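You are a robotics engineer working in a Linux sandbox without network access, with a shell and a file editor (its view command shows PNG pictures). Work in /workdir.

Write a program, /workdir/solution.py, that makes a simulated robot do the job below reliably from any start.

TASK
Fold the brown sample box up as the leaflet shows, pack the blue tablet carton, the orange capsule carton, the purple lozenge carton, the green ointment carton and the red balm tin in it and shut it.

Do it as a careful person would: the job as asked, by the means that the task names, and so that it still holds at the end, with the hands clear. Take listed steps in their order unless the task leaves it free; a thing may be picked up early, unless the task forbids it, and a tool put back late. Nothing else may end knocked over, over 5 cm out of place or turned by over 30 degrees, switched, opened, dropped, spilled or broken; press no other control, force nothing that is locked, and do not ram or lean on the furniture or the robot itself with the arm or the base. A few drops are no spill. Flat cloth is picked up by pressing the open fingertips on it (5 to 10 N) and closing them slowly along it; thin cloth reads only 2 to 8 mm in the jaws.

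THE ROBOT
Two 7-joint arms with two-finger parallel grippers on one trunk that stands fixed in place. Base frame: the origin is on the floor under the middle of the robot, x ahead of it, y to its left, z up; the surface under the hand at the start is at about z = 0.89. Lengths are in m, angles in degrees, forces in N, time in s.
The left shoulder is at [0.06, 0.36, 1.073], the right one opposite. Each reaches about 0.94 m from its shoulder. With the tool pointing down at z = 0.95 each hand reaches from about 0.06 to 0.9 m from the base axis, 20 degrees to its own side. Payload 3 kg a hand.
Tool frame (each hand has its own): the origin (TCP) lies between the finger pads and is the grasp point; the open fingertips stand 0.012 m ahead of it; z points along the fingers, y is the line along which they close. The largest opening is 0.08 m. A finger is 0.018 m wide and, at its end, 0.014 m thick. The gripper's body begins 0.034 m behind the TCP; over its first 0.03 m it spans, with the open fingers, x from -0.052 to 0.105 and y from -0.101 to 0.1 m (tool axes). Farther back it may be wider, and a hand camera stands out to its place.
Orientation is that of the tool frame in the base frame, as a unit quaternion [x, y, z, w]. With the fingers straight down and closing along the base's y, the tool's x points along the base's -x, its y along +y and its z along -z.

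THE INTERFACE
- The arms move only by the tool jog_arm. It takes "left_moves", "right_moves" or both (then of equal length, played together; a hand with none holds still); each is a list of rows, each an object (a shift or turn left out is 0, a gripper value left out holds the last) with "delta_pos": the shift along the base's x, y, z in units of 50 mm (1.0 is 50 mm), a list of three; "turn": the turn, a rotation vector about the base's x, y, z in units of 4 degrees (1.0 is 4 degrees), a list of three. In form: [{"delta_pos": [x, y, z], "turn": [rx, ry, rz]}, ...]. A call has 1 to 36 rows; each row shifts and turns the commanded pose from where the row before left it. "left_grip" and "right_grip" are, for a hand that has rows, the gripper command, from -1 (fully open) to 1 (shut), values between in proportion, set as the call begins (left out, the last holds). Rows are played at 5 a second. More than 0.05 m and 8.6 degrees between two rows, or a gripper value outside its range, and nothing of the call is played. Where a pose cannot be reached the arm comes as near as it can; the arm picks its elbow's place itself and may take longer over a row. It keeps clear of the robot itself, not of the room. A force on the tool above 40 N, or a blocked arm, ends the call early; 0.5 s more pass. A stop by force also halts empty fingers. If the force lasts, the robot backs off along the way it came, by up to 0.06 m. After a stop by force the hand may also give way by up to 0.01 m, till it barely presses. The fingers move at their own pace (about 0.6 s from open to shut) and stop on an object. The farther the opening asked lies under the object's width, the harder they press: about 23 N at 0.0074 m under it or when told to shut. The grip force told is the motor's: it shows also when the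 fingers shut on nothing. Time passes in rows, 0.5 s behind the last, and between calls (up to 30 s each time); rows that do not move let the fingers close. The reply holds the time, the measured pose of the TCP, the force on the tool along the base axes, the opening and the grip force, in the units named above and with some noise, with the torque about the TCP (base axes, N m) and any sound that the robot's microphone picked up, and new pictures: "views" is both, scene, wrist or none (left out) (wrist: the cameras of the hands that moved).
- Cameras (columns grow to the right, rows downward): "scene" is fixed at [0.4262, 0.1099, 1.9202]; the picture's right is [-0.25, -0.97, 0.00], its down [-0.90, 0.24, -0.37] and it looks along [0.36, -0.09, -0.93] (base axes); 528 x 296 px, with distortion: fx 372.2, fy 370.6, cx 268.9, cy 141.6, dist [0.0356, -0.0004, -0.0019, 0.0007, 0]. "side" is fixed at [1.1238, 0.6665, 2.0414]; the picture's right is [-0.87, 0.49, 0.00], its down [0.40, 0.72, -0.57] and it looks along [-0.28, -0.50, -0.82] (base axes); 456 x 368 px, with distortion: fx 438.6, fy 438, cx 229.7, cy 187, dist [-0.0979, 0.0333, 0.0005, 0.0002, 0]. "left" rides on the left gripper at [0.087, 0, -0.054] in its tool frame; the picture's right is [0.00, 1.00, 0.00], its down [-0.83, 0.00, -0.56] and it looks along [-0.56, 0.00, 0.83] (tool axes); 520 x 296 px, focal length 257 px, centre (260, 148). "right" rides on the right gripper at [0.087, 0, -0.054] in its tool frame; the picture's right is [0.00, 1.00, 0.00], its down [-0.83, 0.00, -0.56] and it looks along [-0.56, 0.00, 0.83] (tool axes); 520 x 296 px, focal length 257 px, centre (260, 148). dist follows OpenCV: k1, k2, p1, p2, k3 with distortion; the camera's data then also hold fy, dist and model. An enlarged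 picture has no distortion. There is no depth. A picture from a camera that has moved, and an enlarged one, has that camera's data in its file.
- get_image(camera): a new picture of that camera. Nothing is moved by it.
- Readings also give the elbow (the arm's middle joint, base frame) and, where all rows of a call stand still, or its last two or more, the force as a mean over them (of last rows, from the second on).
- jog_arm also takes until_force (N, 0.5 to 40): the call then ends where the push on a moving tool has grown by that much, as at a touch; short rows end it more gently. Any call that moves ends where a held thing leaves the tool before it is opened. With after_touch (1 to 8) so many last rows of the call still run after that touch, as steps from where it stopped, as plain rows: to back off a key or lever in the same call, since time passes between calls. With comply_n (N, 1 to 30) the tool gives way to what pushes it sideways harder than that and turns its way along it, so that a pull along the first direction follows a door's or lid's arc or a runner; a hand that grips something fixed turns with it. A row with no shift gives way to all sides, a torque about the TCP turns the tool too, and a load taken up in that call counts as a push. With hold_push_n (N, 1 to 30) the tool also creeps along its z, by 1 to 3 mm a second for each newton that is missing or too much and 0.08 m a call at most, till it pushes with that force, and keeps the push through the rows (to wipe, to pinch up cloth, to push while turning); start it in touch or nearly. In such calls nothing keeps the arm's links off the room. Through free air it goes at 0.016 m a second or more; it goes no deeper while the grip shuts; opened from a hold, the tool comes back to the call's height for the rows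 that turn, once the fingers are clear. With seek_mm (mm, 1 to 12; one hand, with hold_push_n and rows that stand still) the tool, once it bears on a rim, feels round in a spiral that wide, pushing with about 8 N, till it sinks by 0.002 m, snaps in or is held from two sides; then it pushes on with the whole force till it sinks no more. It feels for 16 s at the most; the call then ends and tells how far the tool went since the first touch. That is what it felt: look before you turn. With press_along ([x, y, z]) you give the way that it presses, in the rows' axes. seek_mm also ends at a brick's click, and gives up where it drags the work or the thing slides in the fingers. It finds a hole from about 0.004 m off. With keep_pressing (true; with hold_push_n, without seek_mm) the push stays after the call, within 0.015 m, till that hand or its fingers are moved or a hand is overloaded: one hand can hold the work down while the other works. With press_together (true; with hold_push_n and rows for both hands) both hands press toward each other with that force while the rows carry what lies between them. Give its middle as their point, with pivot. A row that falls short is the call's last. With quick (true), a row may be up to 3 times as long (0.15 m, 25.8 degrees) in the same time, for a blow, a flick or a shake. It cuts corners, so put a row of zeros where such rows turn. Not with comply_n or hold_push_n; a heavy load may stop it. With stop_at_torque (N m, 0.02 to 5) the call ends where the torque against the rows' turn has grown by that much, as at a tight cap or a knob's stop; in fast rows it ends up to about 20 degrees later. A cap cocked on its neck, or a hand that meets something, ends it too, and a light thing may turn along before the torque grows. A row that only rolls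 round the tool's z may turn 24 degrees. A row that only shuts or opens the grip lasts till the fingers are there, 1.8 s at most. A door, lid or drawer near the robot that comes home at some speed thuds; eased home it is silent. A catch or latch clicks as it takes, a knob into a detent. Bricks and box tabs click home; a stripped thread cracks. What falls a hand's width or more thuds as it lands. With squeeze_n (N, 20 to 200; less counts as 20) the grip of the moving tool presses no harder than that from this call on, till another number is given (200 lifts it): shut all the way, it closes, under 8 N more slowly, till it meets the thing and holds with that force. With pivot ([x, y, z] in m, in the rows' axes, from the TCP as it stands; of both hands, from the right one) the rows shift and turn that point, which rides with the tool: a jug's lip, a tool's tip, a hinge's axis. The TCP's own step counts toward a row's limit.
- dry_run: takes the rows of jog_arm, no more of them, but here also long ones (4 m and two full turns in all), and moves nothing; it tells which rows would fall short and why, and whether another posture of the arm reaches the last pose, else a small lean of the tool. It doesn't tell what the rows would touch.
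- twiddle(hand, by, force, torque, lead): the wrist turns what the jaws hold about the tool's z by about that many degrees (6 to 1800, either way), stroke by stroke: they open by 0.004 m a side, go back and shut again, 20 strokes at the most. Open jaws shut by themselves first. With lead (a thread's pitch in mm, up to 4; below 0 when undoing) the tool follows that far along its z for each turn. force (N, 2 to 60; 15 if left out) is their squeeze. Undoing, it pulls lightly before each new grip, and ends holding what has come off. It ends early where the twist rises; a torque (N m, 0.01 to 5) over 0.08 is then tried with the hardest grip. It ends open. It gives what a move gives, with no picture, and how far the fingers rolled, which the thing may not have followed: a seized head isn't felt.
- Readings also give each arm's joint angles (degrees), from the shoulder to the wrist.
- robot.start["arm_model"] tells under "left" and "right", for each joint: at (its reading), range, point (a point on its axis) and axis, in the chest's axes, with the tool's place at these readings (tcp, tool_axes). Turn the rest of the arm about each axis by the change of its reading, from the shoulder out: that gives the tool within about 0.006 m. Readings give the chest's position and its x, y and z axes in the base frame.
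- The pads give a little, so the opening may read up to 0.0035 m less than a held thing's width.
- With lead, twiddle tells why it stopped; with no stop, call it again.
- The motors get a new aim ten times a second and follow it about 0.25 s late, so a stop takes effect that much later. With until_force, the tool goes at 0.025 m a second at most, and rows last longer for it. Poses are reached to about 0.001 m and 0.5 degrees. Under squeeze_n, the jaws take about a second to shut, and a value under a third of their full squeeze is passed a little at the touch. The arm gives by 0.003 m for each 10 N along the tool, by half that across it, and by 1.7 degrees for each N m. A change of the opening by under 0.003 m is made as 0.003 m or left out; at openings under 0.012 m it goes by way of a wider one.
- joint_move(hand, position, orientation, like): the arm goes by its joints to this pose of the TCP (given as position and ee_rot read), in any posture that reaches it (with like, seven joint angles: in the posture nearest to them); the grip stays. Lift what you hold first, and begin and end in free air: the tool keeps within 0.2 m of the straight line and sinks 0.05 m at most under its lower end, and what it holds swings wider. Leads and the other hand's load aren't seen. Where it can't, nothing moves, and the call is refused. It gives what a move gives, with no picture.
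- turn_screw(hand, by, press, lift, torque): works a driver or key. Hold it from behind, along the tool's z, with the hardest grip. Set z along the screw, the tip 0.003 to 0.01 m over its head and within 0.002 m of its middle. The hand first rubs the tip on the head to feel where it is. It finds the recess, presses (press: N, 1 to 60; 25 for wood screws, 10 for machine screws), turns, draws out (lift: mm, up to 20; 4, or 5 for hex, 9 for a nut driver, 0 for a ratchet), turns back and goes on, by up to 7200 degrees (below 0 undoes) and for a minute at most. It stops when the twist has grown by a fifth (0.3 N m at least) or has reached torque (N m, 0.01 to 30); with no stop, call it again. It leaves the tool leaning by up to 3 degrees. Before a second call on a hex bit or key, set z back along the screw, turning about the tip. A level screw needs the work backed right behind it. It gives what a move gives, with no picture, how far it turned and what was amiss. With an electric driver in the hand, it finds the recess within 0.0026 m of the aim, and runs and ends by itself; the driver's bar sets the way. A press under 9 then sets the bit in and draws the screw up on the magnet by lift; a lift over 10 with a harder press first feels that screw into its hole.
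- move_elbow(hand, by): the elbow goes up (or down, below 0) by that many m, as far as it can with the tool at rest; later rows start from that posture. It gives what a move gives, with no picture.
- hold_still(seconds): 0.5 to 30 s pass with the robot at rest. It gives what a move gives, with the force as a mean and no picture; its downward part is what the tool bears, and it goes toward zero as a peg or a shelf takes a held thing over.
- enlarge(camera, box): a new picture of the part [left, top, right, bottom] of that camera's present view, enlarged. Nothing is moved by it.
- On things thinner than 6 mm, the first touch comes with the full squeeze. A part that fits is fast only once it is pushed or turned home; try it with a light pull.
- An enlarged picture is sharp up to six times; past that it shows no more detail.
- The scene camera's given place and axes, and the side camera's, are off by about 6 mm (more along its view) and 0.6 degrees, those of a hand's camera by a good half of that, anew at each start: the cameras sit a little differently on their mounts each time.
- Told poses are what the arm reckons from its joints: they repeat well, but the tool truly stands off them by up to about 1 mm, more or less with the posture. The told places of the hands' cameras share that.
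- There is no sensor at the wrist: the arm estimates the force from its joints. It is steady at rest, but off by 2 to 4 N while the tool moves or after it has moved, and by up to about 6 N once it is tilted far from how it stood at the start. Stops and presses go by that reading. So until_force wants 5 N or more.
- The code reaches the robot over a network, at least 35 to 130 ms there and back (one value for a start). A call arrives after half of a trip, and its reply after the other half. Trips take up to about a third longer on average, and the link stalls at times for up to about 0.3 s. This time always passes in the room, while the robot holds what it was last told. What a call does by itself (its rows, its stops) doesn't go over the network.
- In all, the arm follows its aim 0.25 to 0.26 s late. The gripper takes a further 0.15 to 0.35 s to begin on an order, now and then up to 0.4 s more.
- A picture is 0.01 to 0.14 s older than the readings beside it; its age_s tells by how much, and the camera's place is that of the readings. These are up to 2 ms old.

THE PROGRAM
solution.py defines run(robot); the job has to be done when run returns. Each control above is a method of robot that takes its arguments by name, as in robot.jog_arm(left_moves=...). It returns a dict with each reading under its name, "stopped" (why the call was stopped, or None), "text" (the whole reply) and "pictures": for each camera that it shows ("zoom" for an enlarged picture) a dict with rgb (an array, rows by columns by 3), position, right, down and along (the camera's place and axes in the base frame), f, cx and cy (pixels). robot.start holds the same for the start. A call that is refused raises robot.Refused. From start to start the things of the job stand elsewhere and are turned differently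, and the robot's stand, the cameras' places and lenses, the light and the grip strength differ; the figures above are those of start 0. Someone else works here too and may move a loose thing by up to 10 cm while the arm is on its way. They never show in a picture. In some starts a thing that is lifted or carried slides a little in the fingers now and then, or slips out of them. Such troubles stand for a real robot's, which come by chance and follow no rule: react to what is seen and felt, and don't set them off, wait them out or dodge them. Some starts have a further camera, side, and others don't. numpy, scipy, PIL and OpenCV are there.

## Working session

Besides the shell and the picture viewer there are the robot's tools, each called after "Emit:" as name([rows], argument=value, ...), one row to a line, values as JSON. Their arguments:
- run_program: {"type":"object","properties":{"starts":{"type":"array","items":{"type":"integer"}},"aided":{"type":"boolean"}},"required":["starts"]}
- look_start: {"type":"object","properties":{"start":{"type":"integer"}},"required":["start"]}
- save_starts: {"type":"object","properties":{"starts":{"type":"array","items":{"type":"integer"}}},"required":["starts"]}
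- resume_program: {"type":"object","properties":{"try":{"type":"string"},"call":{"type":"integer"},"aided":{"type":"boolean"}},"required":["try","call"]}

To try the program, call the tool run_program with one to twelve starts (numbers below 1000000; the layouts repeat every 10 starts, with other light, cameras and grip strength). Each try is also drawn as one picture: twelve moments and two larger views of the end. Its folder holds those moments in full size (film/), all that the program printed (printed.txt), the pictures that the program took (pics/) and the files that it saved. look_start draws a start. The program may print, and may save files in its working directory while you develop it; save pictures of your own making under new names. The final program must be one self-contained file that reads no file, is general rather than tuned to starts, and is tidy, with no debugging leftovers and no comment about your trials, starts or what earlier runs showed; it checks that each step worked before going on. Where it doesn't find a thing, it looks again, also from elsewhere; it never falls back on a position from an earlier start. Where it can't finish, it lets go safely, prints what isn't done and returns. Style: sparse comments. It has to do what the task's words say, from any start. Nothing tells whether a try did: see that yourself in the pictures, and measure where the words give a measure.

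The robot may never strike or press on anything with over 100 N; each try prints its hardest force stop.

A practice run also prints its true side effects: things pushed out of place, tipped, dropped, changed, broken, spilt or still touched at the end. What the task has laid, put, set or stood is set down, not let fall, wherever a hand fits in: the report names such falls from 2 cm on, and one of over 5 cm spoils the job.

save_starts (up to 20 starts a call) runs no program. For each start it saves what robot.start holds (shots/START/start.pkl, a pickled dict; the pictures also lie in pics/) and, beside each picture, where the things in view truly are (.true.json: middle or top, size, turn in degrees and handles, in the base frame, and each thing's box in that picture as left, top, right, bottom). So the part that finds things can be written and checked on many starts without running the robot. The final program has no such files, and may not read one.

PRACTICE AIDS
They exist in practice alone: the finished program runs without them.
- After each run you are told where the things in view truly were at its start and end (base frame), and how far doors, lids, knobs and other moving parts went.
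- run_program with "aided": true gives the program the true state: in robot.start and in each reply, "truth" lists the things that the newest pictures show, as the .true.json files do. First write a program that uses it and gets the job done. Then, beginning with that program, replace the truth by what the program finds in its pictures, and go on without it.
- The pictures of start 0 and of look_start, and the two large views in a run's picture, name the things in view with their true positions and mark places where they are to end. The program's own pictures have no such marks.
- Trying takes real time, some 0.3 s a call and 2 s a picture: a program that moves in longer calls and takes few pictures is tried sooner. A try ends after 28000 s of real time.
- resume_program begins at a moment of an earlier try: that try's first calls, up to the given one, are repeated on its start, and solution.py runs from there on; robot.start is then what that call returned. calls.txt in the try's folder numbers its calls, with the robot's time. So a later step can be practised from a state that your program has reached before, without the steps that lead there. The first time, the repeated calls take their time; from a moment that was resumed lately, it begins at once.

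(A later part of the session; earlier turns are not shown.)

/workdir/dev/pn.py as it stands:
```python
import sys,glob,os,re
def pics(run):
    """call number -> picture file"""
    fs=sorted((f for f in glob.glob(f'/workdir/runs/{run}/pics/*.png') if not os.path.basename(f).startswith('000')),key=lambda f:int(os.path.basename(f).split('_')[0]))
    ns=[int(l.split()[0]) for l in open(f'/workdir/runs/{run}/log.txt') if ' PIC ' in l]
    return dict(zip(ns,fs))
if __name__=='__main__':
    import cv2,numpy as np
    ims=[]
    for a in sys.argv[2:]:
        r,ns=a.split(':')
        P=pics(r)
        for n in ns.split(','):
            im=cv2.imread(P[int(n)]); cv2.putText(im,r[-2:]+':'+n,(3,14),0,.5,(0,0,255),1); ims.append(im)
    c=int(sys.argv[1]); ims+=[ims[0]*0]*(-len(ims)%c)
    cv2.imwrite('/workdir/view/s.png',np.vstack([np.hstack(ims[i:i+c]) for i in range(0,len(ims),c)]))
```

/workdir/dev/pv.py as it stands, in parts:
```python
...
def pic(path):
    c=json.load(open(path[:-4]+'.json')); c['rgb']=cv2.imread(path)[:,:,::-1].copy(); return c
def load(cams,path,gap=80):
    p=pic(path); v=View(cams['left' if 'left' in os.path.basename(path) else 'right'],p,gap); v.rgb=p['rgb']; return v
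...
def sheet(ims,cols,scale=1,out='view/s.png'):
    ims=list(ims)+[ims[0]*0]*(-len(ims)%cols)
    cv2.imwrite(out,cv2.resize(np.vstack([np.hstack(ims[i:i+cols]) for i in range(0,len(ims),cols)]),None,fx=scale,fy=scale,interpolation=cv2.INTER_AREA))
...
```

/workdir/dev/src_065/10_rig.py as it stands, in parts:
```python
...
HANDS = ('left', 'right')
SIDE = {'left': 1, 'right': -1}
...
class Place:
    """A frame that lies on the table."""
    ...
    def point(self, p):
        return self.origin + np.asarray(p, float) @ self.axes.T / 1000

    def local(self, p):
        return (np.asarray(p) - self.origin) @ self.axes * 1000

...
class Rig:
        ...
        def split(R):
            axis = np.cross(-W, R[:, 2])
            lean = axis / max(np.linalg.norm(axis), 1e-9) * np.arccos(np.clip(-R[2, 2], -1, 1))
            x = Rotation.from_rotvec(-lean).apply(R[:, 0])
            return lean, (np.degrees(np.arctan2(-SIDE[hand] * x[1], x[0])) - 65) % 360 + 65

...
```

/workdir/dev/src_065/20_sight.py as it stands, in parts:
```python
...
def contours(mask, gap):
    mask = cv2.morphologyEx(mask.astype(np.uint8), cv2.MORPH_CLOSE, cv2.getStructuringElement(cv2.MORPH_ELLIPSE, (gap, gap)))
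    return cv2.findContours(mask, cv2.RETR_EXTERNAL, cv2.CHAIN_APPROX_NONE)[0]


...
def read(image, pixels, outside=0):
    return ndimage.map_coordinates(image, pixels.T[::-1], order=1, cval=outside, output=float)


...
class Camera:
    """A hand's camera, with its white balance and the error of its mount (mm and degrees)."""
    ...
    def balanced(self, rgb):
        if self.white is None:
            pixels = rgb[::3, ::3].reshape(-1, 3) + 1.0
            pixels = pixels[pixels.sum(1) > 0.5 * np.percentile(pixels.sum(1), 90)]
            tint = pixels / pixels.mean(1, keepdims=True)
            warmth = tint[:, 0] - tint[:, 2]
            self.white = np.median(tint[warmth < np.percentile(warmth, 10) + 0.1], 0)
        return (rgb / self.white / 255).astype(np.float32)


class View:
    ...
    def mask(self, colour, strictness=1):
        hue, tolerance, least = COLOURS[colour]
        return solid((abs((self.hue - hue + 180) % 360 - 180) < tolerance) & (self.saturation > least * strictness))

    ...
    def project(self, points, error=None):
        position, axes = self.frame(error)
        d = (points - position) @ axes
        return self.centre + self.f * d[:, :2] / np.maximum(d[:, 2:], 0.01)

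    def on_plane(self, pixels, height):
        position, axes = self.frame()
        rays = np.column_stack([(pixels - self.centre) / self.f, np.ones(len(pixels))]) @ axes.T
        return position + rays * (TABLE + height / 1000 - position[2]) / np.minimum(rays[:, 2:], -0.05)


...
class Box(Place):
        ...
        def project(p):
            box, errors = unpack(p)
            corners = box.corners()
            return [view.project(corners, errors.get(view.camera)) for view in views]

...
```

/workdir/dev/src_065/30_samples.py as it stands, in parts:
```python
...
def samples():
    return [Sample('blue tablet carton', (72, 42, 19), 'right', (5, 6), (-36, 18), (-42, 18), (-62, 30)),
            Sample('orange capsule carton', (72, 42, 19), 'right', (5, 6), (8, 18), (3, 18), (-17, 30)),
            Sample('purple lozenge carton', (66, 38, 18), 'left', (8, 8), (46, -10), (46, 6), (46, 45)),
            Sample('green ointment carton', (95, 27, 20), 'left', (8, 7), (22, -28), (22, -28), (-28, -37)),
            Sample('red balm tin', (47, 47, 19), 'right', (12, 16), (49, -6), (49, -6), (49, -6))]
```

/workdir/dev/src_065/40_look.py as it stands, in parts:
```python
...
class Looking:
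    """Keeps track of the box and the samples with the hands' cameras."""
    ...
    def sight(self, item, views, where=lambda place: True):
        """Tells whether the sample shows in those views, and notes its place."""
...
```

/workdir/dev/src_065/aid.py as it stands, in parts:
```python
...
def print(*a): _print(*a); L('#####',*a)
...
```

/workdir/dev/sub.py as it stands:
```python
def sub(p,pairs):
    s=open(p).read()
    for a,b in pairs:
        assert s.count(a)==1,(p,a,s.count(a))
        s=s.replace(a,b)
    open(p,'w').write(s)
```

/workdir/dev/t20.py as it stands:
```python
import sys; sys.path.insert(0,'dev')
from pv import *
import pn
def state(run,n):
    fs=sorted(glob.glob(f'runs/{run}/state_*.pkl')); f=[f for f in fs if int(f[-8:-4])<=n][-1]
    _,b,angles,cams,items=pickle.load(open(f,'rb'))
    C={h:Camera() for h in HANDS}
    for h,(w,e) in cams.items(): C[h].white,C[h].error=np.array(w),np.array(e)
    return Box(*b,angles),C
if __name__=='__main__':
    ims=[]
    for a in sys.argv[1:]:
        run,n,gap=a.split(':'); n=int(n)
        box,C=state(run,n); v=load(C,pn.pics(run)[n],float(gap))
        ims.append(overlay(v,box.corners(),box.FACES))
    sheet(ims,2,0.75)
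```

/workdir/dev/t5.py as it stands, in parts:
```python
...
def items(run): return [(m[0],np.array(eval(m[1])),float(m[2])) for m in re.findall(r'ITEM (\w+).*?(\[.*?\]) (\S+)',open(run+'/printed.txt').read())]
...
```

View /workdir/view/s.png

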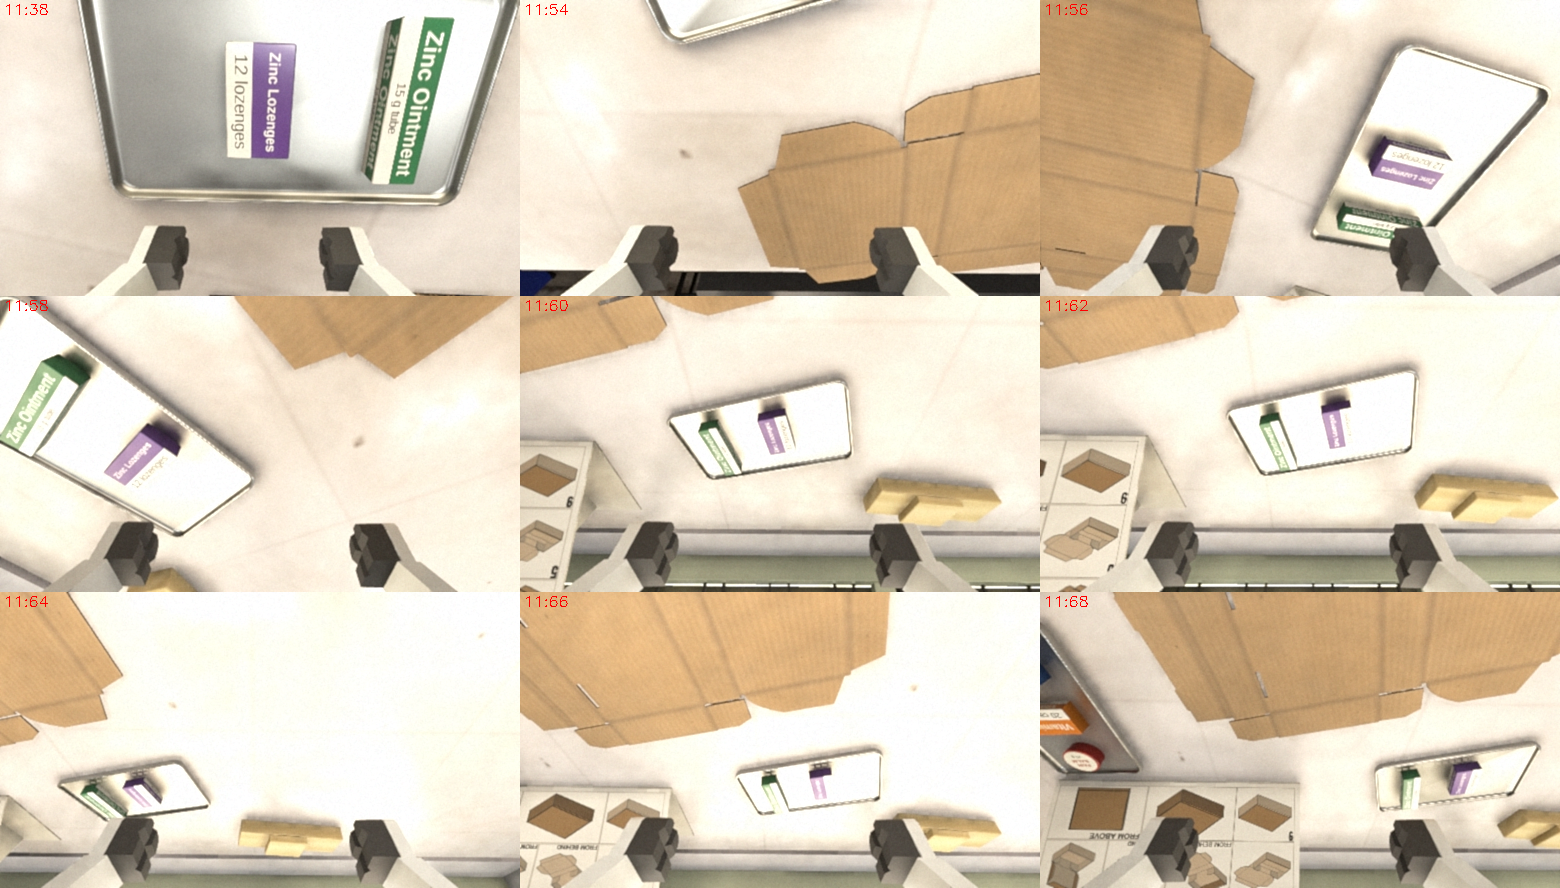

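```bash
cd /workdir; cat > dev/t23.py <<'EOF'
import sys; sys.path.insert(0,'dev')
from t20 import *
run=sys.argv[1]; P=pn.pics(run); ims=[]
for a in sys.argv[2:]:
    n,col=a.split(':'); n=int(n)
    box,C=state(run,n); v=load(C,P[n]); it=[s for s in samples() if s.colour==col][0]
    im=cv2.resize(v.rgb,None,fx=2,fy=2)[:,:,::-1].copy()
    for s,c in ((1,(255,255,0)),(2.3,(0,0,255))):
        m=v.mask(col,s); cv2.drawContours(im,cv2.findContours(m,cv2.RETR_LIST,cv2.CHAIN_APPROX_NONE)[0],-1,c,1)
        for ct in contours(m,31):
            if len(ct)>25:
                pts=v.on_plane(ct[:,0],it.level+it.size[2]-2)[:,:2]*1000
                print(n,col,s,len(ct),np.round(cv2.minAreaRect(pts.astype(np.float32))[1]),np.round(pts.mean(0)))
    ims.append(im)
sheet(ims,2,0.75)
EOF
python3 dev/t23.py 066_start111 60:purple 58:purple 26:green 10:orange
```

```text
60 purple 1 106 [14. 33.] [869. 268.]
60 purple 2.3 101 [11. 32.] [868. 268.]
58 purple 1 237 [31. 39.] [874. 267.]
58 purple 2.3 163 [17. 32.] [869. 266.]
26 green 1 86 [13. 27.] [887. 185.]
26 green 2.3 79 [10. 25.] [885. 185.]
10 orange 1 248 [131.  81.] [ 996. -164.]
10 orange 1 291 [81. 72.] [ 781. -324.]
10 orange 1 74 [20.  7.] [628. -84.]
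```

View /workdir/view/s.png

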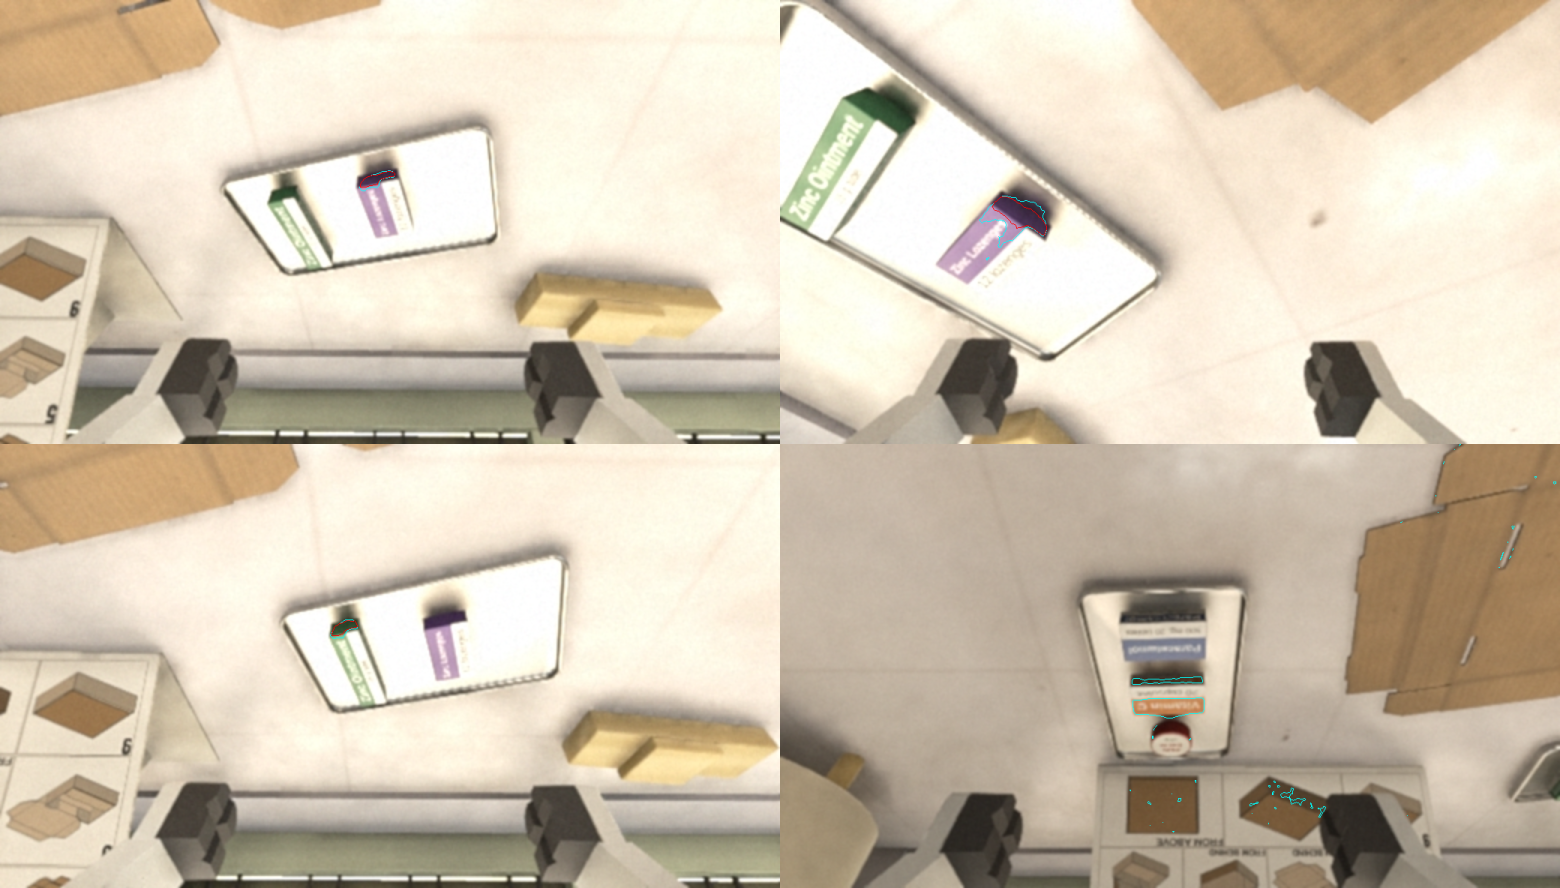

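```bash
cd /workdir; python3 - <<'EOF'
import glob,re
for r in sorted(glob.glob('runs/05[248]_*')+glob.glob('runs/053_*')+glob.glob('runs/06[456]_*')):
    L=open(r+'/log.txt').read().split('\n'); out=[]; 
    for i,l in enumerate(L):
        if re.search(r't=\d+ find',l) and 'PIC' in l:
            m=re.search(r'SIGHT (\w+) (True|False)',L[i+1])
            if m and m.group(2)=='False': out.append(m.group(1)[:3])
    cal=[l for l in L if l.startswith('CAL')]
    if out: print(r,out,re.findall(r'\(array\(\[([^]]*)\]',cal[0]) if cal else '')
EOF
ls shots | wc -l; ls shots | tr '\n' ' '; ls dev/*.py | tr '\n' ' '
```

```text
runs/053_start60 ['ora', 'ora', 'pur', 'pur', 'pur', 'pur', 'pur', 'pur'] ['1.037, 1.011, 0.952', '1.053, 1.012, 0.935']
runs/065_start109 ['ora'] ['1.   , 0.998, 1.004', '1.009, 0.99 , 1.002']
runs/066_start111 ['ora', 'ora', 'ora', 'pur', 'pur', 'pur', 'gre', 'gre', 'gre', 'gre', 'pur', 'pur', 'pur', 'pur', 'pur'] ['1.017, 1.01 , 0.968', '1.08 , 1.004, 0.916']
20
0 1 10 11 12 13 14 15 16 17 18 19 2 3 4 5 6 7 8 9 dev/50_fold_035.py dev/e1.py dev/e2.py dev/e3.py dev/e4.py dev/e5.py dev/e6.py dev/e7.py dev/e8.py dev/kin.py dev/lib.py dev/looks.py dev/m2.py dev/mock.py dev/mont.py dev/ortho.py dev/pn.py dev/posture.py dev/pv.py dev/r0.py dev/r1.py dev/r2.py dev/r3.py dev/r4.py dev/r5.py dev/r6.py dev/r7.py dev/reach.py dev/rx.py dev/sheet.py dev/st75.py dev/st83.py dev/sub.py dev/t1.py dev/t10.py dev/t11.py dev/t2.py dev/t20.py dev/t21.py dev/t22.py dev/t23.py dev/t3.py dev/t4.py dev/t5.py dev/t6.py dev/t7.py dev/t8.py dev/t9.py dev/x1.py dev/x2.py 
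```

```bash
cd /workdir; cat > dev/t24.py <<'EOF'
import sys,re; sys.path.insert(0,'dev')
from t20 import *
def layout(k):
    T={}
    for d in (k,k+10):
        for f in glob.glob(f'shots/{d}/**/*.true.json',recursive=True):
            j=json.load(open(f))
            for t in (j if isinstance(j,list) else j.get('things',[])): T.setdefault(t['name'],t)
    return T
LAY=[layout(k) for k in range(10)]
RUNS=sorted(os.path.basename(r) for p in ('052','053','054','058','064','065','066','067','068') for r in glob.glob(f'runs/{p}_*'))
def cams(run):
    P=pn.pics(run); box,C=state(run,12)
    for h in HANDS:
        C[h].white=None; C[h].balanced(pic([f for n,f in sorted(P.items()) if h in os.path.basename(f)][0])['rgb'])
    return P,box,C
def firsts(run):
    """first find picture of each hand"""
    out={}
    for l in open(f'runs/{run}/log.txt'):
        if re.search(r't=\d+ find',l) and 'PIC' in l: out.setdefault(l.split()[4],int(l.split()[0]))
    return out
if __name__=='__main__':
    for run in RUNS:
        P,box,C=cams(run); F=firsts(run); T=LAY[int(run[-1])]; s=run
        for h in HANDS:
            rgb=pic([f for n,f in sorted(P.items()) if h in os.path.basename(f)][0])['rgb']
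            v=load(C,P[F[h]]); s+=' |%s clip%3.0f%%'%(C[h].white[0]/C[h].white[2]//.01/100,100*np.mean(rgb.max(2)>250))
            for it in samples():
                if it.hand!=h or it.round: continue
                t=T[it.name]; best=None
                for yaw in (t['yaw'],t['yaw']+180):
                    pl=Place(*t['centre'][:2],yaw)
                    px=v.project(pl.point([(u*it.size[0],w*it.size[1],4+it.size[2]) for u in np.linspace(-.4,.4,30) for w in np.linspace(0,.4,5)]))
                    sat=read(v.saturation,px); k=sat>np.percentile(sat,30)
                    hue=np.median(v.hue[px[k,1].astype(int).clip(0,591),px[k,0].astype(int).clip(0,1039)])
                    if best is None or np.median(sat)>best[1]: best=hue,np.median(sat)
                s+=' %s %3.0f %.2f'%(it.colour[:3],*best)
        print(s,flush=True)
EOF
python3 dev/t24.py
```

```text
052_start50 |1.1 clip  0% pur 267 0.18 gre 125 0.10 |1.17 clip  0% blu 222 0.25 ora  27 0.41
052_start51 |1.06 clip  3% pur 269 0.19 gre 128 0.09 |1.11 clip  0% blu 222 0.18 ora  30 0.33
052_start52 |0.98 clip  0% pur 264 0.24 gre 133 0.14 |1.14 clip  1% blu 222 0.28 ora  26 0.35
052_start53 |1.0 clip  0% pur 263 0.15 gre 133 0.08 |1.08 clip  0% blu 219 0.37 ora  25 0.40
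052_start54 |0.95 clip  0% pur 264 0.20 gre 131 0.12 |1.01 clip  0% blu 220 0.39 ora  25 0.40
052_start55 |1.17 clip  0% pur 265 0.16 gre 134 0.09 |1.07 clip  0% blu 220 0.34 ora  25 0.33
052_start56 |1.07 clip  1% pur 266 0.15 gre 130 0.12 |0.97 clip  0% blu 221 0.31 ora  28 0.25
052_start57 |0.94 clip  0% pur 263 0.16 gre 132 0.11 |1.03 clip  0% blu 220 0.32 ora  25 0.32
052_start58 |1.04 clip  0% pur 267 0.17 gre 130 0.11 |0.89 clip  1% blu 220 0.34 ora  27 0.32
052_start59 |1.17 clip  0% pur 267 0.23 gre 130 0.13 |1.16 clip  0% blu 220 0.32 ora  28 0.43
053_start60 |1.08 clip  0% pur 272 0.17 gre 117 0.10 |1.12 clip  0% blu 222 0.22 ora  31 0.30
053_start61 |1.13 clip  0% pur 267 0.21 gre 125 0.12 |0.94 clip  0% blu 222 0.19 ora  28 0.35
053_start62 |0.94 clip  0% pur 266 0.25 gre 131 0.13 |1.01 clip  0% blu 221 0.33 ora  27 0.41
053_start63 |1.11 clip  0% pur 269 0.20 gre 124 0.10 |1.11 clip  0% blu 221 0.36 ora  25 0.37
053_start64 |1.04 clip  0% pur 266 0.18 gre 124 0.12 |1.05 clip  0% blu 220 0.38 ora  26 0.41
053_start65 |1.02 clip  0% pur 268 0.19 gre 127 0.10 |1.03 clip  0% blu 221 0.35 ora  29 0.29
053_start66 |1.05 clip  0% pur 261 0.19 gre 139 0.12 |1.12 clip  0% blu 220 0.37 ora  23 0.37
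053_start67 |1.05 clip  0% pur 265 0.22 gre 135 0.15 |1.06 clip  0% blu 220 0.32 ora  25 0.35
053_start68 |1.05 clip  0% pur 265 0.22 gre 133 0.16 |1.01 clip  0% blu 221 0.31 ora  26 0.35
053_start69 |1.15 clip  0% pur 269 0.15 gre 122 0.09 |1.13 clip  0% blu 222 0.21 ora  26 0.35
054_start70 |1.08 clip  0% pur 261 0.21 gre 136 0.15 |1.04 clip  0% blu 219 0.29 ora  25 0.35
054_start71 |1.02 clip  0% pur 264 0.22 gre 134 0.11 |1.0 clip  0% blu 221 0.27 ora  26 0.37
054_start72 |1.05 clip  0% pur 264 0.23 gre 133 0.13 |1.06 clip  0% blu 221 0.30 ora  25 0.36
054_start73 |1.0 clip  2% pur 263 0.16 gre 144 0.09 |0.97 clip  0% blu 221 0.34 ora  27 0.26
054_start74 |1.1 clip  0% pur 269 0.18 gre 110 0.12 |1.09 clip  0% blu 220 0.37 ora  27 0.38
054_start75 |1.07 clip  0% pur 265 0.24 gre 132 0.11 |1.17 clip  0% blu 220 0.35 ora  26 0.43
054_start76 |1.1 clip  0% pur 264 0.24 gre 136 0.13 |1.09 clip  0% blu 221 0.31 ora  25 0.40
054_start77 |1.13 clip  0% pur 262 0.15 gre 136 0.10 |1.11 clip  0% blu 220 0.36 ora  25 0.34
054_start78 |1.01 clip  0% pur 262 0.21 gre 137 0.14 |1.04 clip  0% blu 221 0.29 ora  26 0.36
054_start79 |1.06 clip  0% pur 265 0.20 gre 131 0.12 |1.09 clip  0% blu 221 0.28 ora  28 0.42
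058_start80 |1.07 clip  0% pur 267 0.24 gre 127 0.13 |1.07 clip  0% blu 221 0.30 ora  27 0.40
058_start81 |1.09 clip  0% pur 263 0.23 gre 132 0.12 |1.09 clip  0% blu 222 0.25 ora  27 0.37
058_start82 |1.04 clip  0% pur 270 0.18 gre 119 0.09 |1.05 clip  0% blu 219 0.37 ora  28 0.36
058_start83 |0.99 clip  0% pur 265 0.22 gre 133 0.10 |1.08 clip  0% blu 221 0.32 ora  26 0.38
058_start84 |1.05 clip  0% pur 265 0.23 gre 131 0.13 |1.04 clip  0% blu 221 0.31 ora  26 0.36
058_start85 |1.01 clip  0% pur 264 0.25 gre 133 0.14 |0.97 clip  0% blu 221 0.34 ora  25 0.40
058_start86 |1.11 clip  0% pur 262 0.19 gre 136 0.12 |0.95 clip  0% blu 220 0.31 ora  25 0.31
058_start87 |1.04 clip  0% pur 266 0.17 gre 130 0.11 |1.02 clip  0% blu 220 0.35 ora  26 0.38
058_start88 |1.14 clip  0% pur 265 0.22 gre 132 0.14 |1.1 clip  0% blu 220 0.36 ora  26 0.41
058_start89 |1.05 clip  0% pur 262 0.21 gre 137 0.15 |1.11 clip  0% blu 220 0.29 ora  26 0.39
064_start90 |1.07 clip  0% pur 266 0.21 gre 128 0.12 |1.04 clip  0% blu 220 0.30 ora  27 0.43
064_start91 |0.95 clip  0% pur 266 0.22 gre 129 0.10 |1.0 clip  0% blu 222 0.27 ora  27 0.41
064_start92 |1.16 clip  0% pur 266 0.23 gre 125 0.12 |1.11 clip  0% blu 221 0.28 ora  25 0.31
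064_start93 |1.03 clip  0% pur 262 0.20 gre 138 0.09 |1.06 clip  0% blu 222 0.31 ora  26 0.29
064_start94 |1.13 clip  0% pur 267 0.19 gre 130 0.10 |1.05 clip  0% blu 222 0.30 ora  27 0.32
064_start95 |1.03 clip  0% pur 268 0.17 gre 122 0.10 |1.06 clip  0% blu 221 0.33 ora  26 0.32
064_start96 |1.18 clip  4% pur 269 0.17 gre 126 0.11 |1.07 clip  0% blu 220 0.34 ora  27 0.32
064_start97 |1.11 clip  0% pur 267 0.23 gre 130 0.14 |1.04 clip  0% blu 220 0.37 ora  27 0.44
064_start98 |1.11 clip  0% pur 262 0.21 gre 139 0.15 |1.12 clip  0% blu 221 0.30 ora  23 0.30
064_start99 |1.15 clip  0% pur 265 0.23 gre 132 0.13 |1.08 clip  0% blu 220 0.28 ora  26 0.40
065_start100 |1.07 clip  0% pur 261 0.20 gre 140 0.11 |0.99 clip  1% blu 221 0.28 ora  26 0.29
065_start101 |1.02 clip  1% pur 262 0.19 gre 141 0.10 |1.1 clip  0% blu 220 0.21 ora  27 0.30
065_start102 |1.04 clip  0% pur 265 0.20 gre 128 0.10 |1.09 clip  0% blu 220 0.29 ora  24 0.29
065_start103 |1.12 clip  0% pur 265 0.22 gre 130 0.13 |1.01 clip  0% blu 221 0.30 ora  26 0.38
065_start104 |0.9 clip  0% pur 262 0.15 gre 144 0.08 |1.01 clip  0% blu 220 0.41 ora  28 0.35
065_start105 |1.12 clip  4% pur 267 0.19 gre 127 0.10 |1.14 clip  0% blu 223 0.27 ora  26 0.35
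065_start106 |0.94 clip  0% pur 268 0.18 gre 126 0.11 |1.12 clip  0% blu 222 0.29 ora  26 0.35
065_start107 |1.1 clip  0% pur 268 0.13 gre 132 0.08 |1.14 clip  0% blu 223 0.28 ora  26 0.35
065_start108 |1.0 clip  0% pur 262 0.16 gre 136 0.14 |1.08 clip  0% blu 220 0.37 ora  24 0.34
065_start109 |0.99 clip  0% pur 265 0.22 gre 133 0.14 |1.0 clip  0% blu 221 0.23 ora  26 0.36
066_start110 |1.1 clip  0% pur 269 0.18 gre 119 0.09 |1.1 clip  0% blu 222 0.27 ora  31 0.30
066_start111 |1.05 clip 28% pur 293 0.14 gre  90 0.12 |1.17 clip  0% blu 224 0.17 ora  27 0.33
066_start112 |1.0 clip  0% pur 266 0.19 gre 127 0.09 |1.01 clip  0% blu 221 0.37 ora  27 0.36
066_start113 |1.13 clip  0% pur 266 0.18 gre 129 0.10 |1.15 clip  0% blu 220 0.34 ora  25 0.35
066_start114 |1.11 clip  0% pur 265 0.22 gre 128 0.11 |1.22 clip  0% blu 219 0.37 ora  26 0.39
066_start115 |1.09 clip  0% pur 266 0.23 gre 125 0.13 |1.12 clip  0% blu 222 0.24 ora  26 0.30
066_start116 |1.05 clip  0% pur 268 0.18 gre 133 0.11 |1.07 clip  0% blu 222 0.32 ora  29 0.34
066_start117 |1.01 clip  0% pur 266 0.20 gre 133 0.12 |1.12 clip  0% blu 221 0.34 ora  26 0.37
066_start118 |1.05 clip  0% pur 263 0.17 gre 137 0.13 |1.0 clip  0% blu 220 0.36 ora  27 0.32
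066_start119 |1.03 clip  0% pur 268 0.15 gre 124 0.07 |1.02 clip  0% blu 221 0.23 ora  29 0.24
```

Emit:
save_starts(starts=[200,201,202,203,204,205,206,207,208,209,210,211,212,213,214,215,216,217,218,219])

```text
shots/200: start.pkl, pics/000_scene.true.json, pics/000_right.true.json, pics/000_left.true.json, pics/000_side.true.json
shots/201: start.pkl, pics/000_scene.true.json, pics/000_right.true.json, pics/000_left.true.json, pics/000_side.true.json
shots/202: start.pkl, pics/000_scene.true.json, pics/000_right.true.json, pics/000_left.true.json, pics/000_side.true.json
shots/203: start.pkl, pics/000_scene.true.json, pics/000_right.true.json, pics/000_left.true.json, pics/000_side.true.json
shots/204: start.pkl, pics/000_scene.true.json, pics/000_right.true.json, pics/000_left.true.json, pics/000_side.true.json
shots/205: start.pkl, pics/000_scene.true.json, pics/000_right.true.json, pics/000_left.true.json, pics/000_side.true.json
shots/206: start.pkl, pics/000_scene.true.json, pics/000_right.true.json, pics/000_left.true.json, pics/000_side.true.json
shots/207: start.pkl, pics/000_scene.true.json, pics/000_right.true.json, pics/000_left.true.json, pics/000_side.true.json
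shots/208: start.pkl, pics/000_scene.true.json, pics/000_right.true.json, pics/000_left.true.json, pics/000_side.true.json
shots/209: start.pkl, pics/000_scene.true.json, pics/000_right.true.json, pics/000_left.true.json, pics/000_side.true.json
shots/210: start.pkl, pics/000_scene.true.json, pics/000_right.true.json, pics/000_left.true.json, pics/000_side.true.json
shots/211: start.pkl, pics/000_scene.true.json, pics/000_right.true.json, pics/000_left.true.json, pics/000_side.true.json
shots/212: start.pkl, pics/000_scene.true.json, pics/000_right.true.json, pics/000_left.true.json, pics/000_side.true.json
shots/213: start.pkl, pics/000_scene.true.json, pics/000_right.true.json, pics/000_left.true.json, pics/000_side.true.json
shots/214: start.pkl, pics/000_scene.true.json, pics/000_right.true.json, pics/000_left.true.json, pics/000_side.true.json
shots/215: start.pkl, pics/000_scene.true.json, pics/000_right.true.json, pics/000_left.true.json, pics/000_side.true.json
shots/216: start.pkl, pics/000_scene.true.json, pics/000_right.true.json, pics/000_left.true.json, pics/000_side.true.json
shots/217: start.pkl, pics/000_scene.true.json, pics/000_right.true.json, pics/000_left.true.json, pics/000_side.true.json
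shots/218: start.pkl, pics/000_scene.true.json, pics/000_right.true.json, pics/000_left.true.json, pics/000_side.true.json
shots/219: start.pkl, pics/000_scene.true.json, pics/000_right.true.json, pics/000_left.true.json, pics/000_side.true.json
```

```bash
cd /workdir; cat > dev/t25.py <<'EOF'
import sys,re; sys.path.insert(0,'dev')
from t24 import *
from multiprocessing import Pool
def job(run):
    P,box,C=cams(run); F=firsts(run); T=LAY[int(run[-1])]; out={}
    for h in HANDS:
        v=load(C,P[F[h]])
        for it in samples():
            if it.hand!=h: continue
            t=T[it.name]; J=Looking.__new__(Looking); J.box=box
            ok=J.sight(it,[v],lambda p:p.origin[1]*SIDE[h]>0)
            out[it.colour]=np.linalg.norm(it.place.local(t['centre'])[:2]) if ok else -1
    return run,out
if __name__=='__main__':
    R=dict(Pool(2).map(job,RUNS))
    for c in ('blue','orange','red','purple','green'):
        e=np.array([R[r][c] for r in RUNS])
        print(c,'missed',[r[-3:] for r in RUNS if R[r][c]<0],'>15:',[(r[-3:],round(R[r][c])) for r in RUNS if R[r][c]>15],'n>6: %d median %.1f'%(np.sum(e>6),np.median(e[e>=0])))
EOF
time python3 dev/t25.py
```

```text
blue missed [] >15: [] n>6: 0 median 1.6
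orange missed ['t60', '111'] >15: [] n>6: 0 median 1.7
red missed [] >15: [] n>6: 0 median 2.2
purple missed ['111'] >15: [('107', 20)] n>6: 1 median 1.9
green missed ['t96', '111'] >15: [] n>6: 0 median 1.4
real	1m49.980s
user	3m30.662s
sys	0m1.078s
```

```bash
cd /workdir; python3 - <<'EOF'
import sys; sys.path.insert(0,'dev')
from sub import sub
sub('src/20_sight.py',[
("""            pixels = rgb[::3, ::3].reshape(-1, 3) + 1.0
""","""            pixels = rgb[rgb.max(2) < 250] + 1.0
"""),
("""        return (rgb / self.white / 255).astype(np.float32)
""","""        # Burnt-out parts stay white.
        return np.minimum(rgb / self.white / 255, 1 / self.white.max()).astype(np.float32)
""")])
EOF
cat > dev/t26.py <<'EOF'
import sys; sys.path.insert(0,'dev')
from pv import *
rows=[]
for d in sorted(glob.glob('shots/*'),key=lambda d:int(d[6:])):
    s=d[6:]
    for h in HANDS:
        rgb=cv2.imread(f'{d}/pics/000_{h}.png')[:,:,::-1]; c=Camera(); c.balanced(rgb)
        g=cv2.cvtColor(np.ascontiguousarray(rgb),cv2.COLOR_RGB2GRAY).astype(np.float32)
        noise=np.median(abs(g-cv2.GaussianBlur(g,(0,0),1)))
        sharp=np.percentile(abs(cv2.Laplacian(cv2.GaussianBlur(g,(0,0),.7),-1)),99.5)/np.percentile(g,80)
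        rows.append((s,h,np.percentile(g,80),100*np.mean(rgb.max(2)>250),c.white[0]/c.white[2],c.white[1],noise/np.percentile(g,80)*100,sharp))
for k,name in ((2,'bright'),(3,'clip'),(4,'warm'),(5,'green'),(6,'noise'),(7,'sharp')):
    r=sorted(rows,key=lambda r:r[k]); f=lambda r:' '.join('%s%s:%.3g'%(x[0],x[1][0],x[k]) for x in r)
    print(name,f(r[:5]),'... %.3g ...'%r[len(r)//2][k],f(r[-6:]))
EOF
python3 dev/t26.py; python3 dev/t24.py | grep 'start111\|start96\|start60\|start105'; python3 dev/t25.py
```

```text
bright 7r:119 14r:131 202l:133 18r:134 205r:135 ... 164 ... 15l:189 211l:189 211r:189 215r:191 200l:193 215l:201
clip 0l:0 0r:0 1l:0 1r:0 2l:0 ... 0 ... 215r:0.0409 202r:0.0546 10r:0.0741 215l:0.0949 211r:0.111 4r:0.307
warm 2r:0.916 218r:0.943 218l:0.971 2l:0.986 16r:0.999 ... 1.09 ... 213r:1.15 3l:1.15 211l:1.16 214r:1.16 18r:1.18 204l:1.25
green 7r:0.976 214r:0.978 1r:0.979 13r:0.982 7l:0.983 ... 0.994 ... 213l:1.01 8r:1.01 12r:1.01 14r:1.01 18l:1.01 204r:1.01
noise 6l:0.289 200l:0.293 3l:0.306 211l:0.312 5l:0.319 ... 0.559 ... 2r:0.858 202l:0.907 3r:0.945 217r:0.973 18r:0.982 7r:1.18
sharp 211l:0.122 210l:0.129 15l:0.131 219l:0.142 213r:0.146 ... 0.252 ... 10l:0.378 208r:0.382 205r:0.392 2r:0.397 16r:0.405 10r:0.433
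053_start60 |1.08 clip  0% pur 272 0.17 gre 117 0.10 |1.12 clip  0% blu 222 0.22 ora  31 0.30
064_start96 |1.18 clip  4% pur 269 0.17 gre 126 0.11 |1.07 clip  0% blu 220 0.34 ora  27 0.32
065_start105 |1.12 clip  4% pur 266 0.19 gre 127 0.11 |1.14 clip  0% blu 223 0.27 ora  26 0.35
066_start111 |1.15 clip 28% pur 269 0.17 gre 126 0.09 |1.17 clip  0% blu 224 0.17 ora  27 0.33
blue missed [] >15: [] n>6: 0 median 1.6
orange missed ['t60', '111'] >15: [] n>6: 0 median 1.7
red missed [] >15: [] n>6: 0 median 2.1
purple missed [] >15: [('107', 20)] n>6: 1 median 1.9
green missed [] >15: [] n>6: 0 median 1.5
```

Emit:
save_starts(starts=[220,221,222,223,224,225,226,227,228,229,230,231,232,233,234,235,236,237,238,239])

```text
shots/220: start.pkl, pics/000_scene.true.json, pics/000_right.true.json, pics/000_left.true.json, pics/000_side.true.json
shots/221: start.pkl, pics/000_scene.true.json, pics/000_right.true.json, pics/000_left.true.json, pics/000_side.true.json
shots/222: start.pkl, pics/000_scene.true.json, pics/000_right.true.json, pics/000_left.true.json, pics/000_side.true.json
shots/223: start.pkl, pics/000_scene.true.json, pics/000_right.true.json, pics/000_left.true.json, pics/000_side.true.json
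shots/224: start.pkl, pics/000_scene.true.json, pics/000_right.true.json, pics/000_left.true.json, pics/000_side.true.json
shots/225: start.pkl, pics/000_scene.true.json, pics/000_right.true.json, pics/000_left.true.json, pics/000_side.true.json
shots/226: start.pkl, pics/000_scene.true.json, pics/000_right.true.json, pics/000_left.true.json, pics/000_side.true.json
shots/227: start.pkl, pics/000_scene.true.json, pics/000_right.true.json, pics/000_left.true.json, pics/000_side.true.json
shots/228: start.pkl, pics/000_scene.true.json, pics/000_right.true.json, pics/000_left.true.json, pics/000_side.true.json
shots/229: start.pkl, pics/000_scene.true.json, pics/000_right.true.json, pics/000_left.true.json, pics/000_side.true.json
shots/230: start.pkl, pics/000_scene.true.json, pics/000_right.true.json, pics/000_left.true.json, pics/000_side.true.json
shots/231: start.pkl, pics/000_scene.true.json, pics/000_right.true.json, pics/000_left.true.json, pics/000_side.true.json
shots/232: start.pkl, pics/000_scene.true.json, pics/000_right.true.json, pics/000_left.true.json, pics/000_side.true.json
shots/233: start.pkl, pics/000_scene.true.json, pics/000_right.true.json, pics/000_left.true.json, pics/000_side.true.json
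shots/234: start.pkl, pics/000_scene.true.json, pics/000_right.true.json, pics/000_left.true.json, pics/000_side.true.json
shots/235: start.pkl, pics/000_scene.true.json, pics/000_right.true.json, pics/000_left.true.json, pics/000_side.true.json
shots/236: start.pkl, pics/000_scene.true.json, pics/000_right.true.json, pics/000_left.true.json, pics/000_side.true.json
shots/237: start.pkl, pics/000_scene.true.json, pics/000_right.true.json, pics/000_left.true.json, pics/000_side.true.json
shots/238: start.pkl, pics/000_scene.true.json, pics/000_right.true.json, pics/000_left.true.json, pics/000_side.true.json
shots/239: start.pkl, pics/000_scene.true.json, pics/000_right.true.json, pics/000_left.true.json, pics/000_side.true.json
```

Emit:
save_starts(starts=[240,241,242,243,244,245,246,247,248,249,250,251,252,253,254,255,256,257,258,259])

```text
shots/240: start.pkl, pics/000_scene.true.json, pics/000_right.true.json, pics/000_left.true.json, pics/000_side.true.json
shots/241: start.pkl, pics/000_scene.true.json, pics/000_right.true.json, pics/000_left.true.json, pics/000_side.true.json
shots/242: start.pkl, pics/000_scene.true.json, pics/000_right.true.json, pics/000_left.true.json, pics/000_side.true.json
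shots/243: start.pkl, pics/000_scene.true.json, pics/000_right.true.json, pics/000_left.true.json, pics/000_side.true.json
shots/244: start.pkl, pics/000_scene.true.json, pics/000_right.true.json, pics/000_left.true.json, pics/000_side.true.json
shots/245: start.pkl, pics/000_scene.true.json, pics/000_right.true.json, pics/000_left.true.json, pics/000_side.true.json
shots/246: start.pkl, pics/000_scene.true.json, pics/000_right.true.json, pics/000_left.true.json, pics/000_side.true.json
shots/247: start.pkl, pics/000_scene.true.json, pics/000_right.true.json, pics/000_left.true.json, pics/000_side.true.json
shots/248: start.pkl, pics/000_scene.true.json, pics/000_right.true.json, pics/000_left.true.json, pics/000_side.true.json
shots/249: start.pkl, pics/000_scene.true.json, pics/000_right.true.json, pics/000_left.true.json, pics/000_side.true.json
shots/250: start.pkl, pics/000_scene.true.json, pics/000_right.true.json, pics/000_left.true.json, pics/000_side.true.json
shots/251: start.pkl, pics/000_scene.true.json, pics/000_right.true.json, pics/000_left.true.json, pics/000_side.true.json
shots/252: start.pkl, pics/000_scene.true.json, pics/000_right.true.json, pics/000_left.true.json, pics/000_side.true.json
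shots/253: start.pkl, pics/000_scene.true.json, pics/000_right.true.json, pics/000_left.true.json, pics/000_side.true.json
shots/254: start.pkl, pics/000_scene.true.json, pics/000_right.true.json, pics/000_left.true.json, pics/000_side.true.json
shots/255: start.pkl, pics/000_scene.true.json, pics/000_right.true.json, pics/000_left.true.json, pics/000_side.true.json
shots/256: start.pkl, pics/000_scene.true.json, pics/000_right.true.json, pics/000_left.true.json, pics/000_side.true.json
shots/257: start.pkl, pics/000_scene.true.json, pics/000_right.true.json, pics/000_left.true.json, pics/000_side.true.json
shots/258: start.pkl, pics/000_scene.true.json, pics/000_right.true.json, pics/000_left.true.json, pics/000_side.true.json
shots/259: start.pkl, pics/000_scene.true.json, pics/000_right.true.json, pics/000_left.true.json, pics/000_side.true.json
```

Emit:
save_starts(starts=[260,261,262,263,264,265,266,267,268,269,270,271,272,273,274,275,276,277,278,279])

```text
shots/260: start.pkl, pics/000_scene.true.json, pics/000_right.true.json, pics/000_left.true.json, pics/000_side.true.json
shots/261: start.pkl, pics/000_scene.true.json, pics/000_right.true.json, pics/000_left.true.json, pics/000_side.true.json
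shots/262: start.pkl, pics/000_scene.true.json, pics/000_right.true.json, pics/000_left.true.json, pics/000_side.true.json
shots/263: start.pkl, pics/000_scene.true.json, pics/000_right.true.json, pics/000_left.true.json, pics/000_side.true.json
shots/264: start.pkl, pics/000_scene.true.json, pics/000_right.true.json, pics/000_left.true.json, pics/000_side.true.json
shots/265: start.pkl, pics/000_scene.true.json, pics/000_right.true.json, pics/000_left.true.json, pics/000_side.true.json
shots/266: start.pkl, pics/000_scene.true.json, pics/000_right.true.json, pics/000_left.true.json, pics/000_side.true.json
shots/267: start.pkl, pics/000_scene.true.json, pics/000_right.true.json, pics/000_left.true.json, pics/000_side.true.json
shots/268: start.pkl, pics/000_scene.true.json, pics/000_right.true.json, pics/000_left.true.json, pics/000_side.true.json
shots/269: start.pkl, pics/000_scene.true.json, pics/000_right.true.json, pics/000_left.true.json, pics/000_side.true.json
shots/270: start.pkl, pics/000_scene.true.json, pics/000_right.true.json, pics/000_left.true.json, pics/000_side.true.json
shots/271: start.pkl, pics/000_scene.true.json, pics/000_right.true.json, pics/000_left.true.json, pics/000_side.true.json
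shots/272: start.pkl, pics/000_scene.true.json, pics/000_right.true.json, pics/000_left.true.json, pics/000_side.true.json
shots/273: start.pkl, pics/000_scene.true.json, pics/000_right.true.json, pics/000_left.true.json, pics/000_side.true.json
shots/274: start.pkl, pics/000_scene.true.json, pics/000_right.true.json, pics/000_left.true.json, pics/000_side.true.json
shots/275: start.pkl, pics/000_scene.true.json, pics/000_right.true.json, pics/000_left.true.json, pics/000_side.true.json
shots/276: start.pkl, pics/000_scene.true.json, pics/000_right.true.json, pics/000_left.true.json, pics/000_side.true.json
shots/277: start.pkl, pics/000_scene.true.json, pics/000_right.true.json, pics/000_left.true.json, pics/000_side.true.json
shots/278: start.pkl, pics/000_scene.true.json, pics/000_right.true.json, pics/000_left.true.json, pics/000_side.true.json
shots/279: start.pkl, pics/000_scene.true.json, pics/000_right.true.json, pics/000_left.true.json, pics/000_side.true.json
```

Emit:
save_starts(starts=[280,281,282,283,284,285,286,287,288,289,290,291,292,293,294,295,296,297,298,111])

```text
shots/280: start.pkl, pics/000_scene.true.json, pics/000_right.true.json, pics/000_left.true.json, pics/000_side.true.json
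shots/281: start.pkl, pics/000_scene.true.json, pics/000_right.true.json, pics/000_left.true.json, pics/000_side.true.json
shots/282: start.pkl, pics/000_scene.true.json, pics/000_right.true.json, pics/000_left.true.json, pics/000_side.true.json
shots/283: start.pkl, pics/000_scene.true.json, pics/000_right.true.json, pics/000_left.true.json, pics/000_side.true.json
shots/284: start.pkl, pics/000_scene.true.json, pics/000_right.true.json, pics/000_left.true.json, pics/000_side.true.json
shots/285: start.pkl, pics/000_scene.true.json, pics/000_right.true.json, pics/000_left.true.json, pics/000_side.true.json
shots/286: start.pkl, pics/000_scene.true.json, pics/000_right.true.json, pics/000_left.true.json, pics/000_side.true.json
shots/287: start.pkl, pics/000_scene.true.json, pics/000_right.true.json, pics/000_left.true.json, pics/000_side.true.json
shots/288: start.pkl, pics/000_scene.true.json, pics/000_right.true.json, pics/000_left.true.json, pics/000_side.true.json
shots/289: start.pkl, pics/000_scene.true.json, pics/000_right.true.json, pics/000_left.true.json, pics/000_side.true.json
shots/290: start.pkl, pics/000_scene.true.json, pics/000_right.true.json, pics/000_left.true.json, pics/000_side.true.json
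shots/291: start.pkl, pics/000_scene.true.json, pics/000_right.true.json, pics/000_left.true.json, pics/000_side.true.json
shots/292: start.pkl, pics/000_scene.true.json, pics/000_right.true.json, pics/000_left.true.json, pics/000_side.true.json
shots/293: start.pkl, pics/000_scene.true.json, pics/000_right.true.json, pics/000_left.true.json, pics/000_side.true.json
shots/294: start.pkl, pics/000_scene.true.json, pics/000_right.true.json, pics/000_left.true.json, pics/000_side.true.json
shots/295: start.pkl, pics/000_scene.true.json, pics/000_right.true.json, pics/000_left.true.json, pics/000_side.true.json
shots/296: start.pkl, pics/000_scene.true.json, pics/000_right.true.json, pics/000_left.true.json, pics/000_side.true.json
shots/297: start.pkl, pics/000_scene.true.json, pics/000_right.true.json, pics/000_left.true.json, pics/000_side.true.json
shots/298: start.pkl, pics/000_scene.true.json, pics/000_right.true.json, pics/000_left.true.json, pics/000_side.true.json
shots/111: start.pkl, pics/000_scene.true.json, pics/000_right.true.json, pics/000_left.true.json, pics/000_side.true.json
```

```bash
cd /workdir; diff -r dev/src_065 src; python3 dev/t26.py
```

```text
diff -r dev/src_065/20_sight.py src/20_sight.py
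48c48
<             pixels = rgb[::3, ::3].reshape(-1, 3) + 1.0
---
>             pixels = rgb[rgb.max(2) < 250] + 1.0
53c53,54
<         return (rgb / self.white / 255).astype(np.float32)
---
>         # Burnt-out parts stay white.
>         return np.minimum(rgb / self.white / 255, 1 / self.white.max()).astype(np.float32)
diff -r dev/src_065/70_run.py src/70_run.py
11c11
<         except (Trouble, robot.Refused) as trouble:
---
>         except Exception as trouble:
bright 7r:119 225r:130 236r:130 14r:131 202l:133 ... 166 ... 277l:203 243r:214 251r:218 279r:220 293l:232 111l:252
clip 0l:0 0r:0 1l:0 1r:0 2l:0 ... 0 ... 246r:1.16 266r:1.84 243r:1.98 279r:3.09 293l:4.9 111l:40.8
warm 2r:0.916 267l:0.918 265r:0.935 249r:0.941 218r:0.943 ... 1.08 ... 228l:1.24 259r:1.24 204l:1.25 234r:1.25 237l:1.26 291r:1.35
green 267r:0.971 258l:0.973 236r:0.973 255r:0.976 7r:0.976 ... 0.994 ... 245l:1.01 235l:1.01 257r:1.01 274l:1.01 18l:1.01 204r:1.01
noise 265l:0.252 267l:0.255 251r:0.267 241l:0.269 227l:0.274 ... 0.547 ... 236l:0.966 217r:0.973 18r:0.982 286l:0.997 280r:1.04 7r:1.18
sharp 240l:0.116 244l:0.119 211l:0.122 295l:0.129 210l:0.129 ... 0.252 ... 245r:0.425 10r:0.433 228r:0.447 280r:0.451 278r:0.465 249r:0.469
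```

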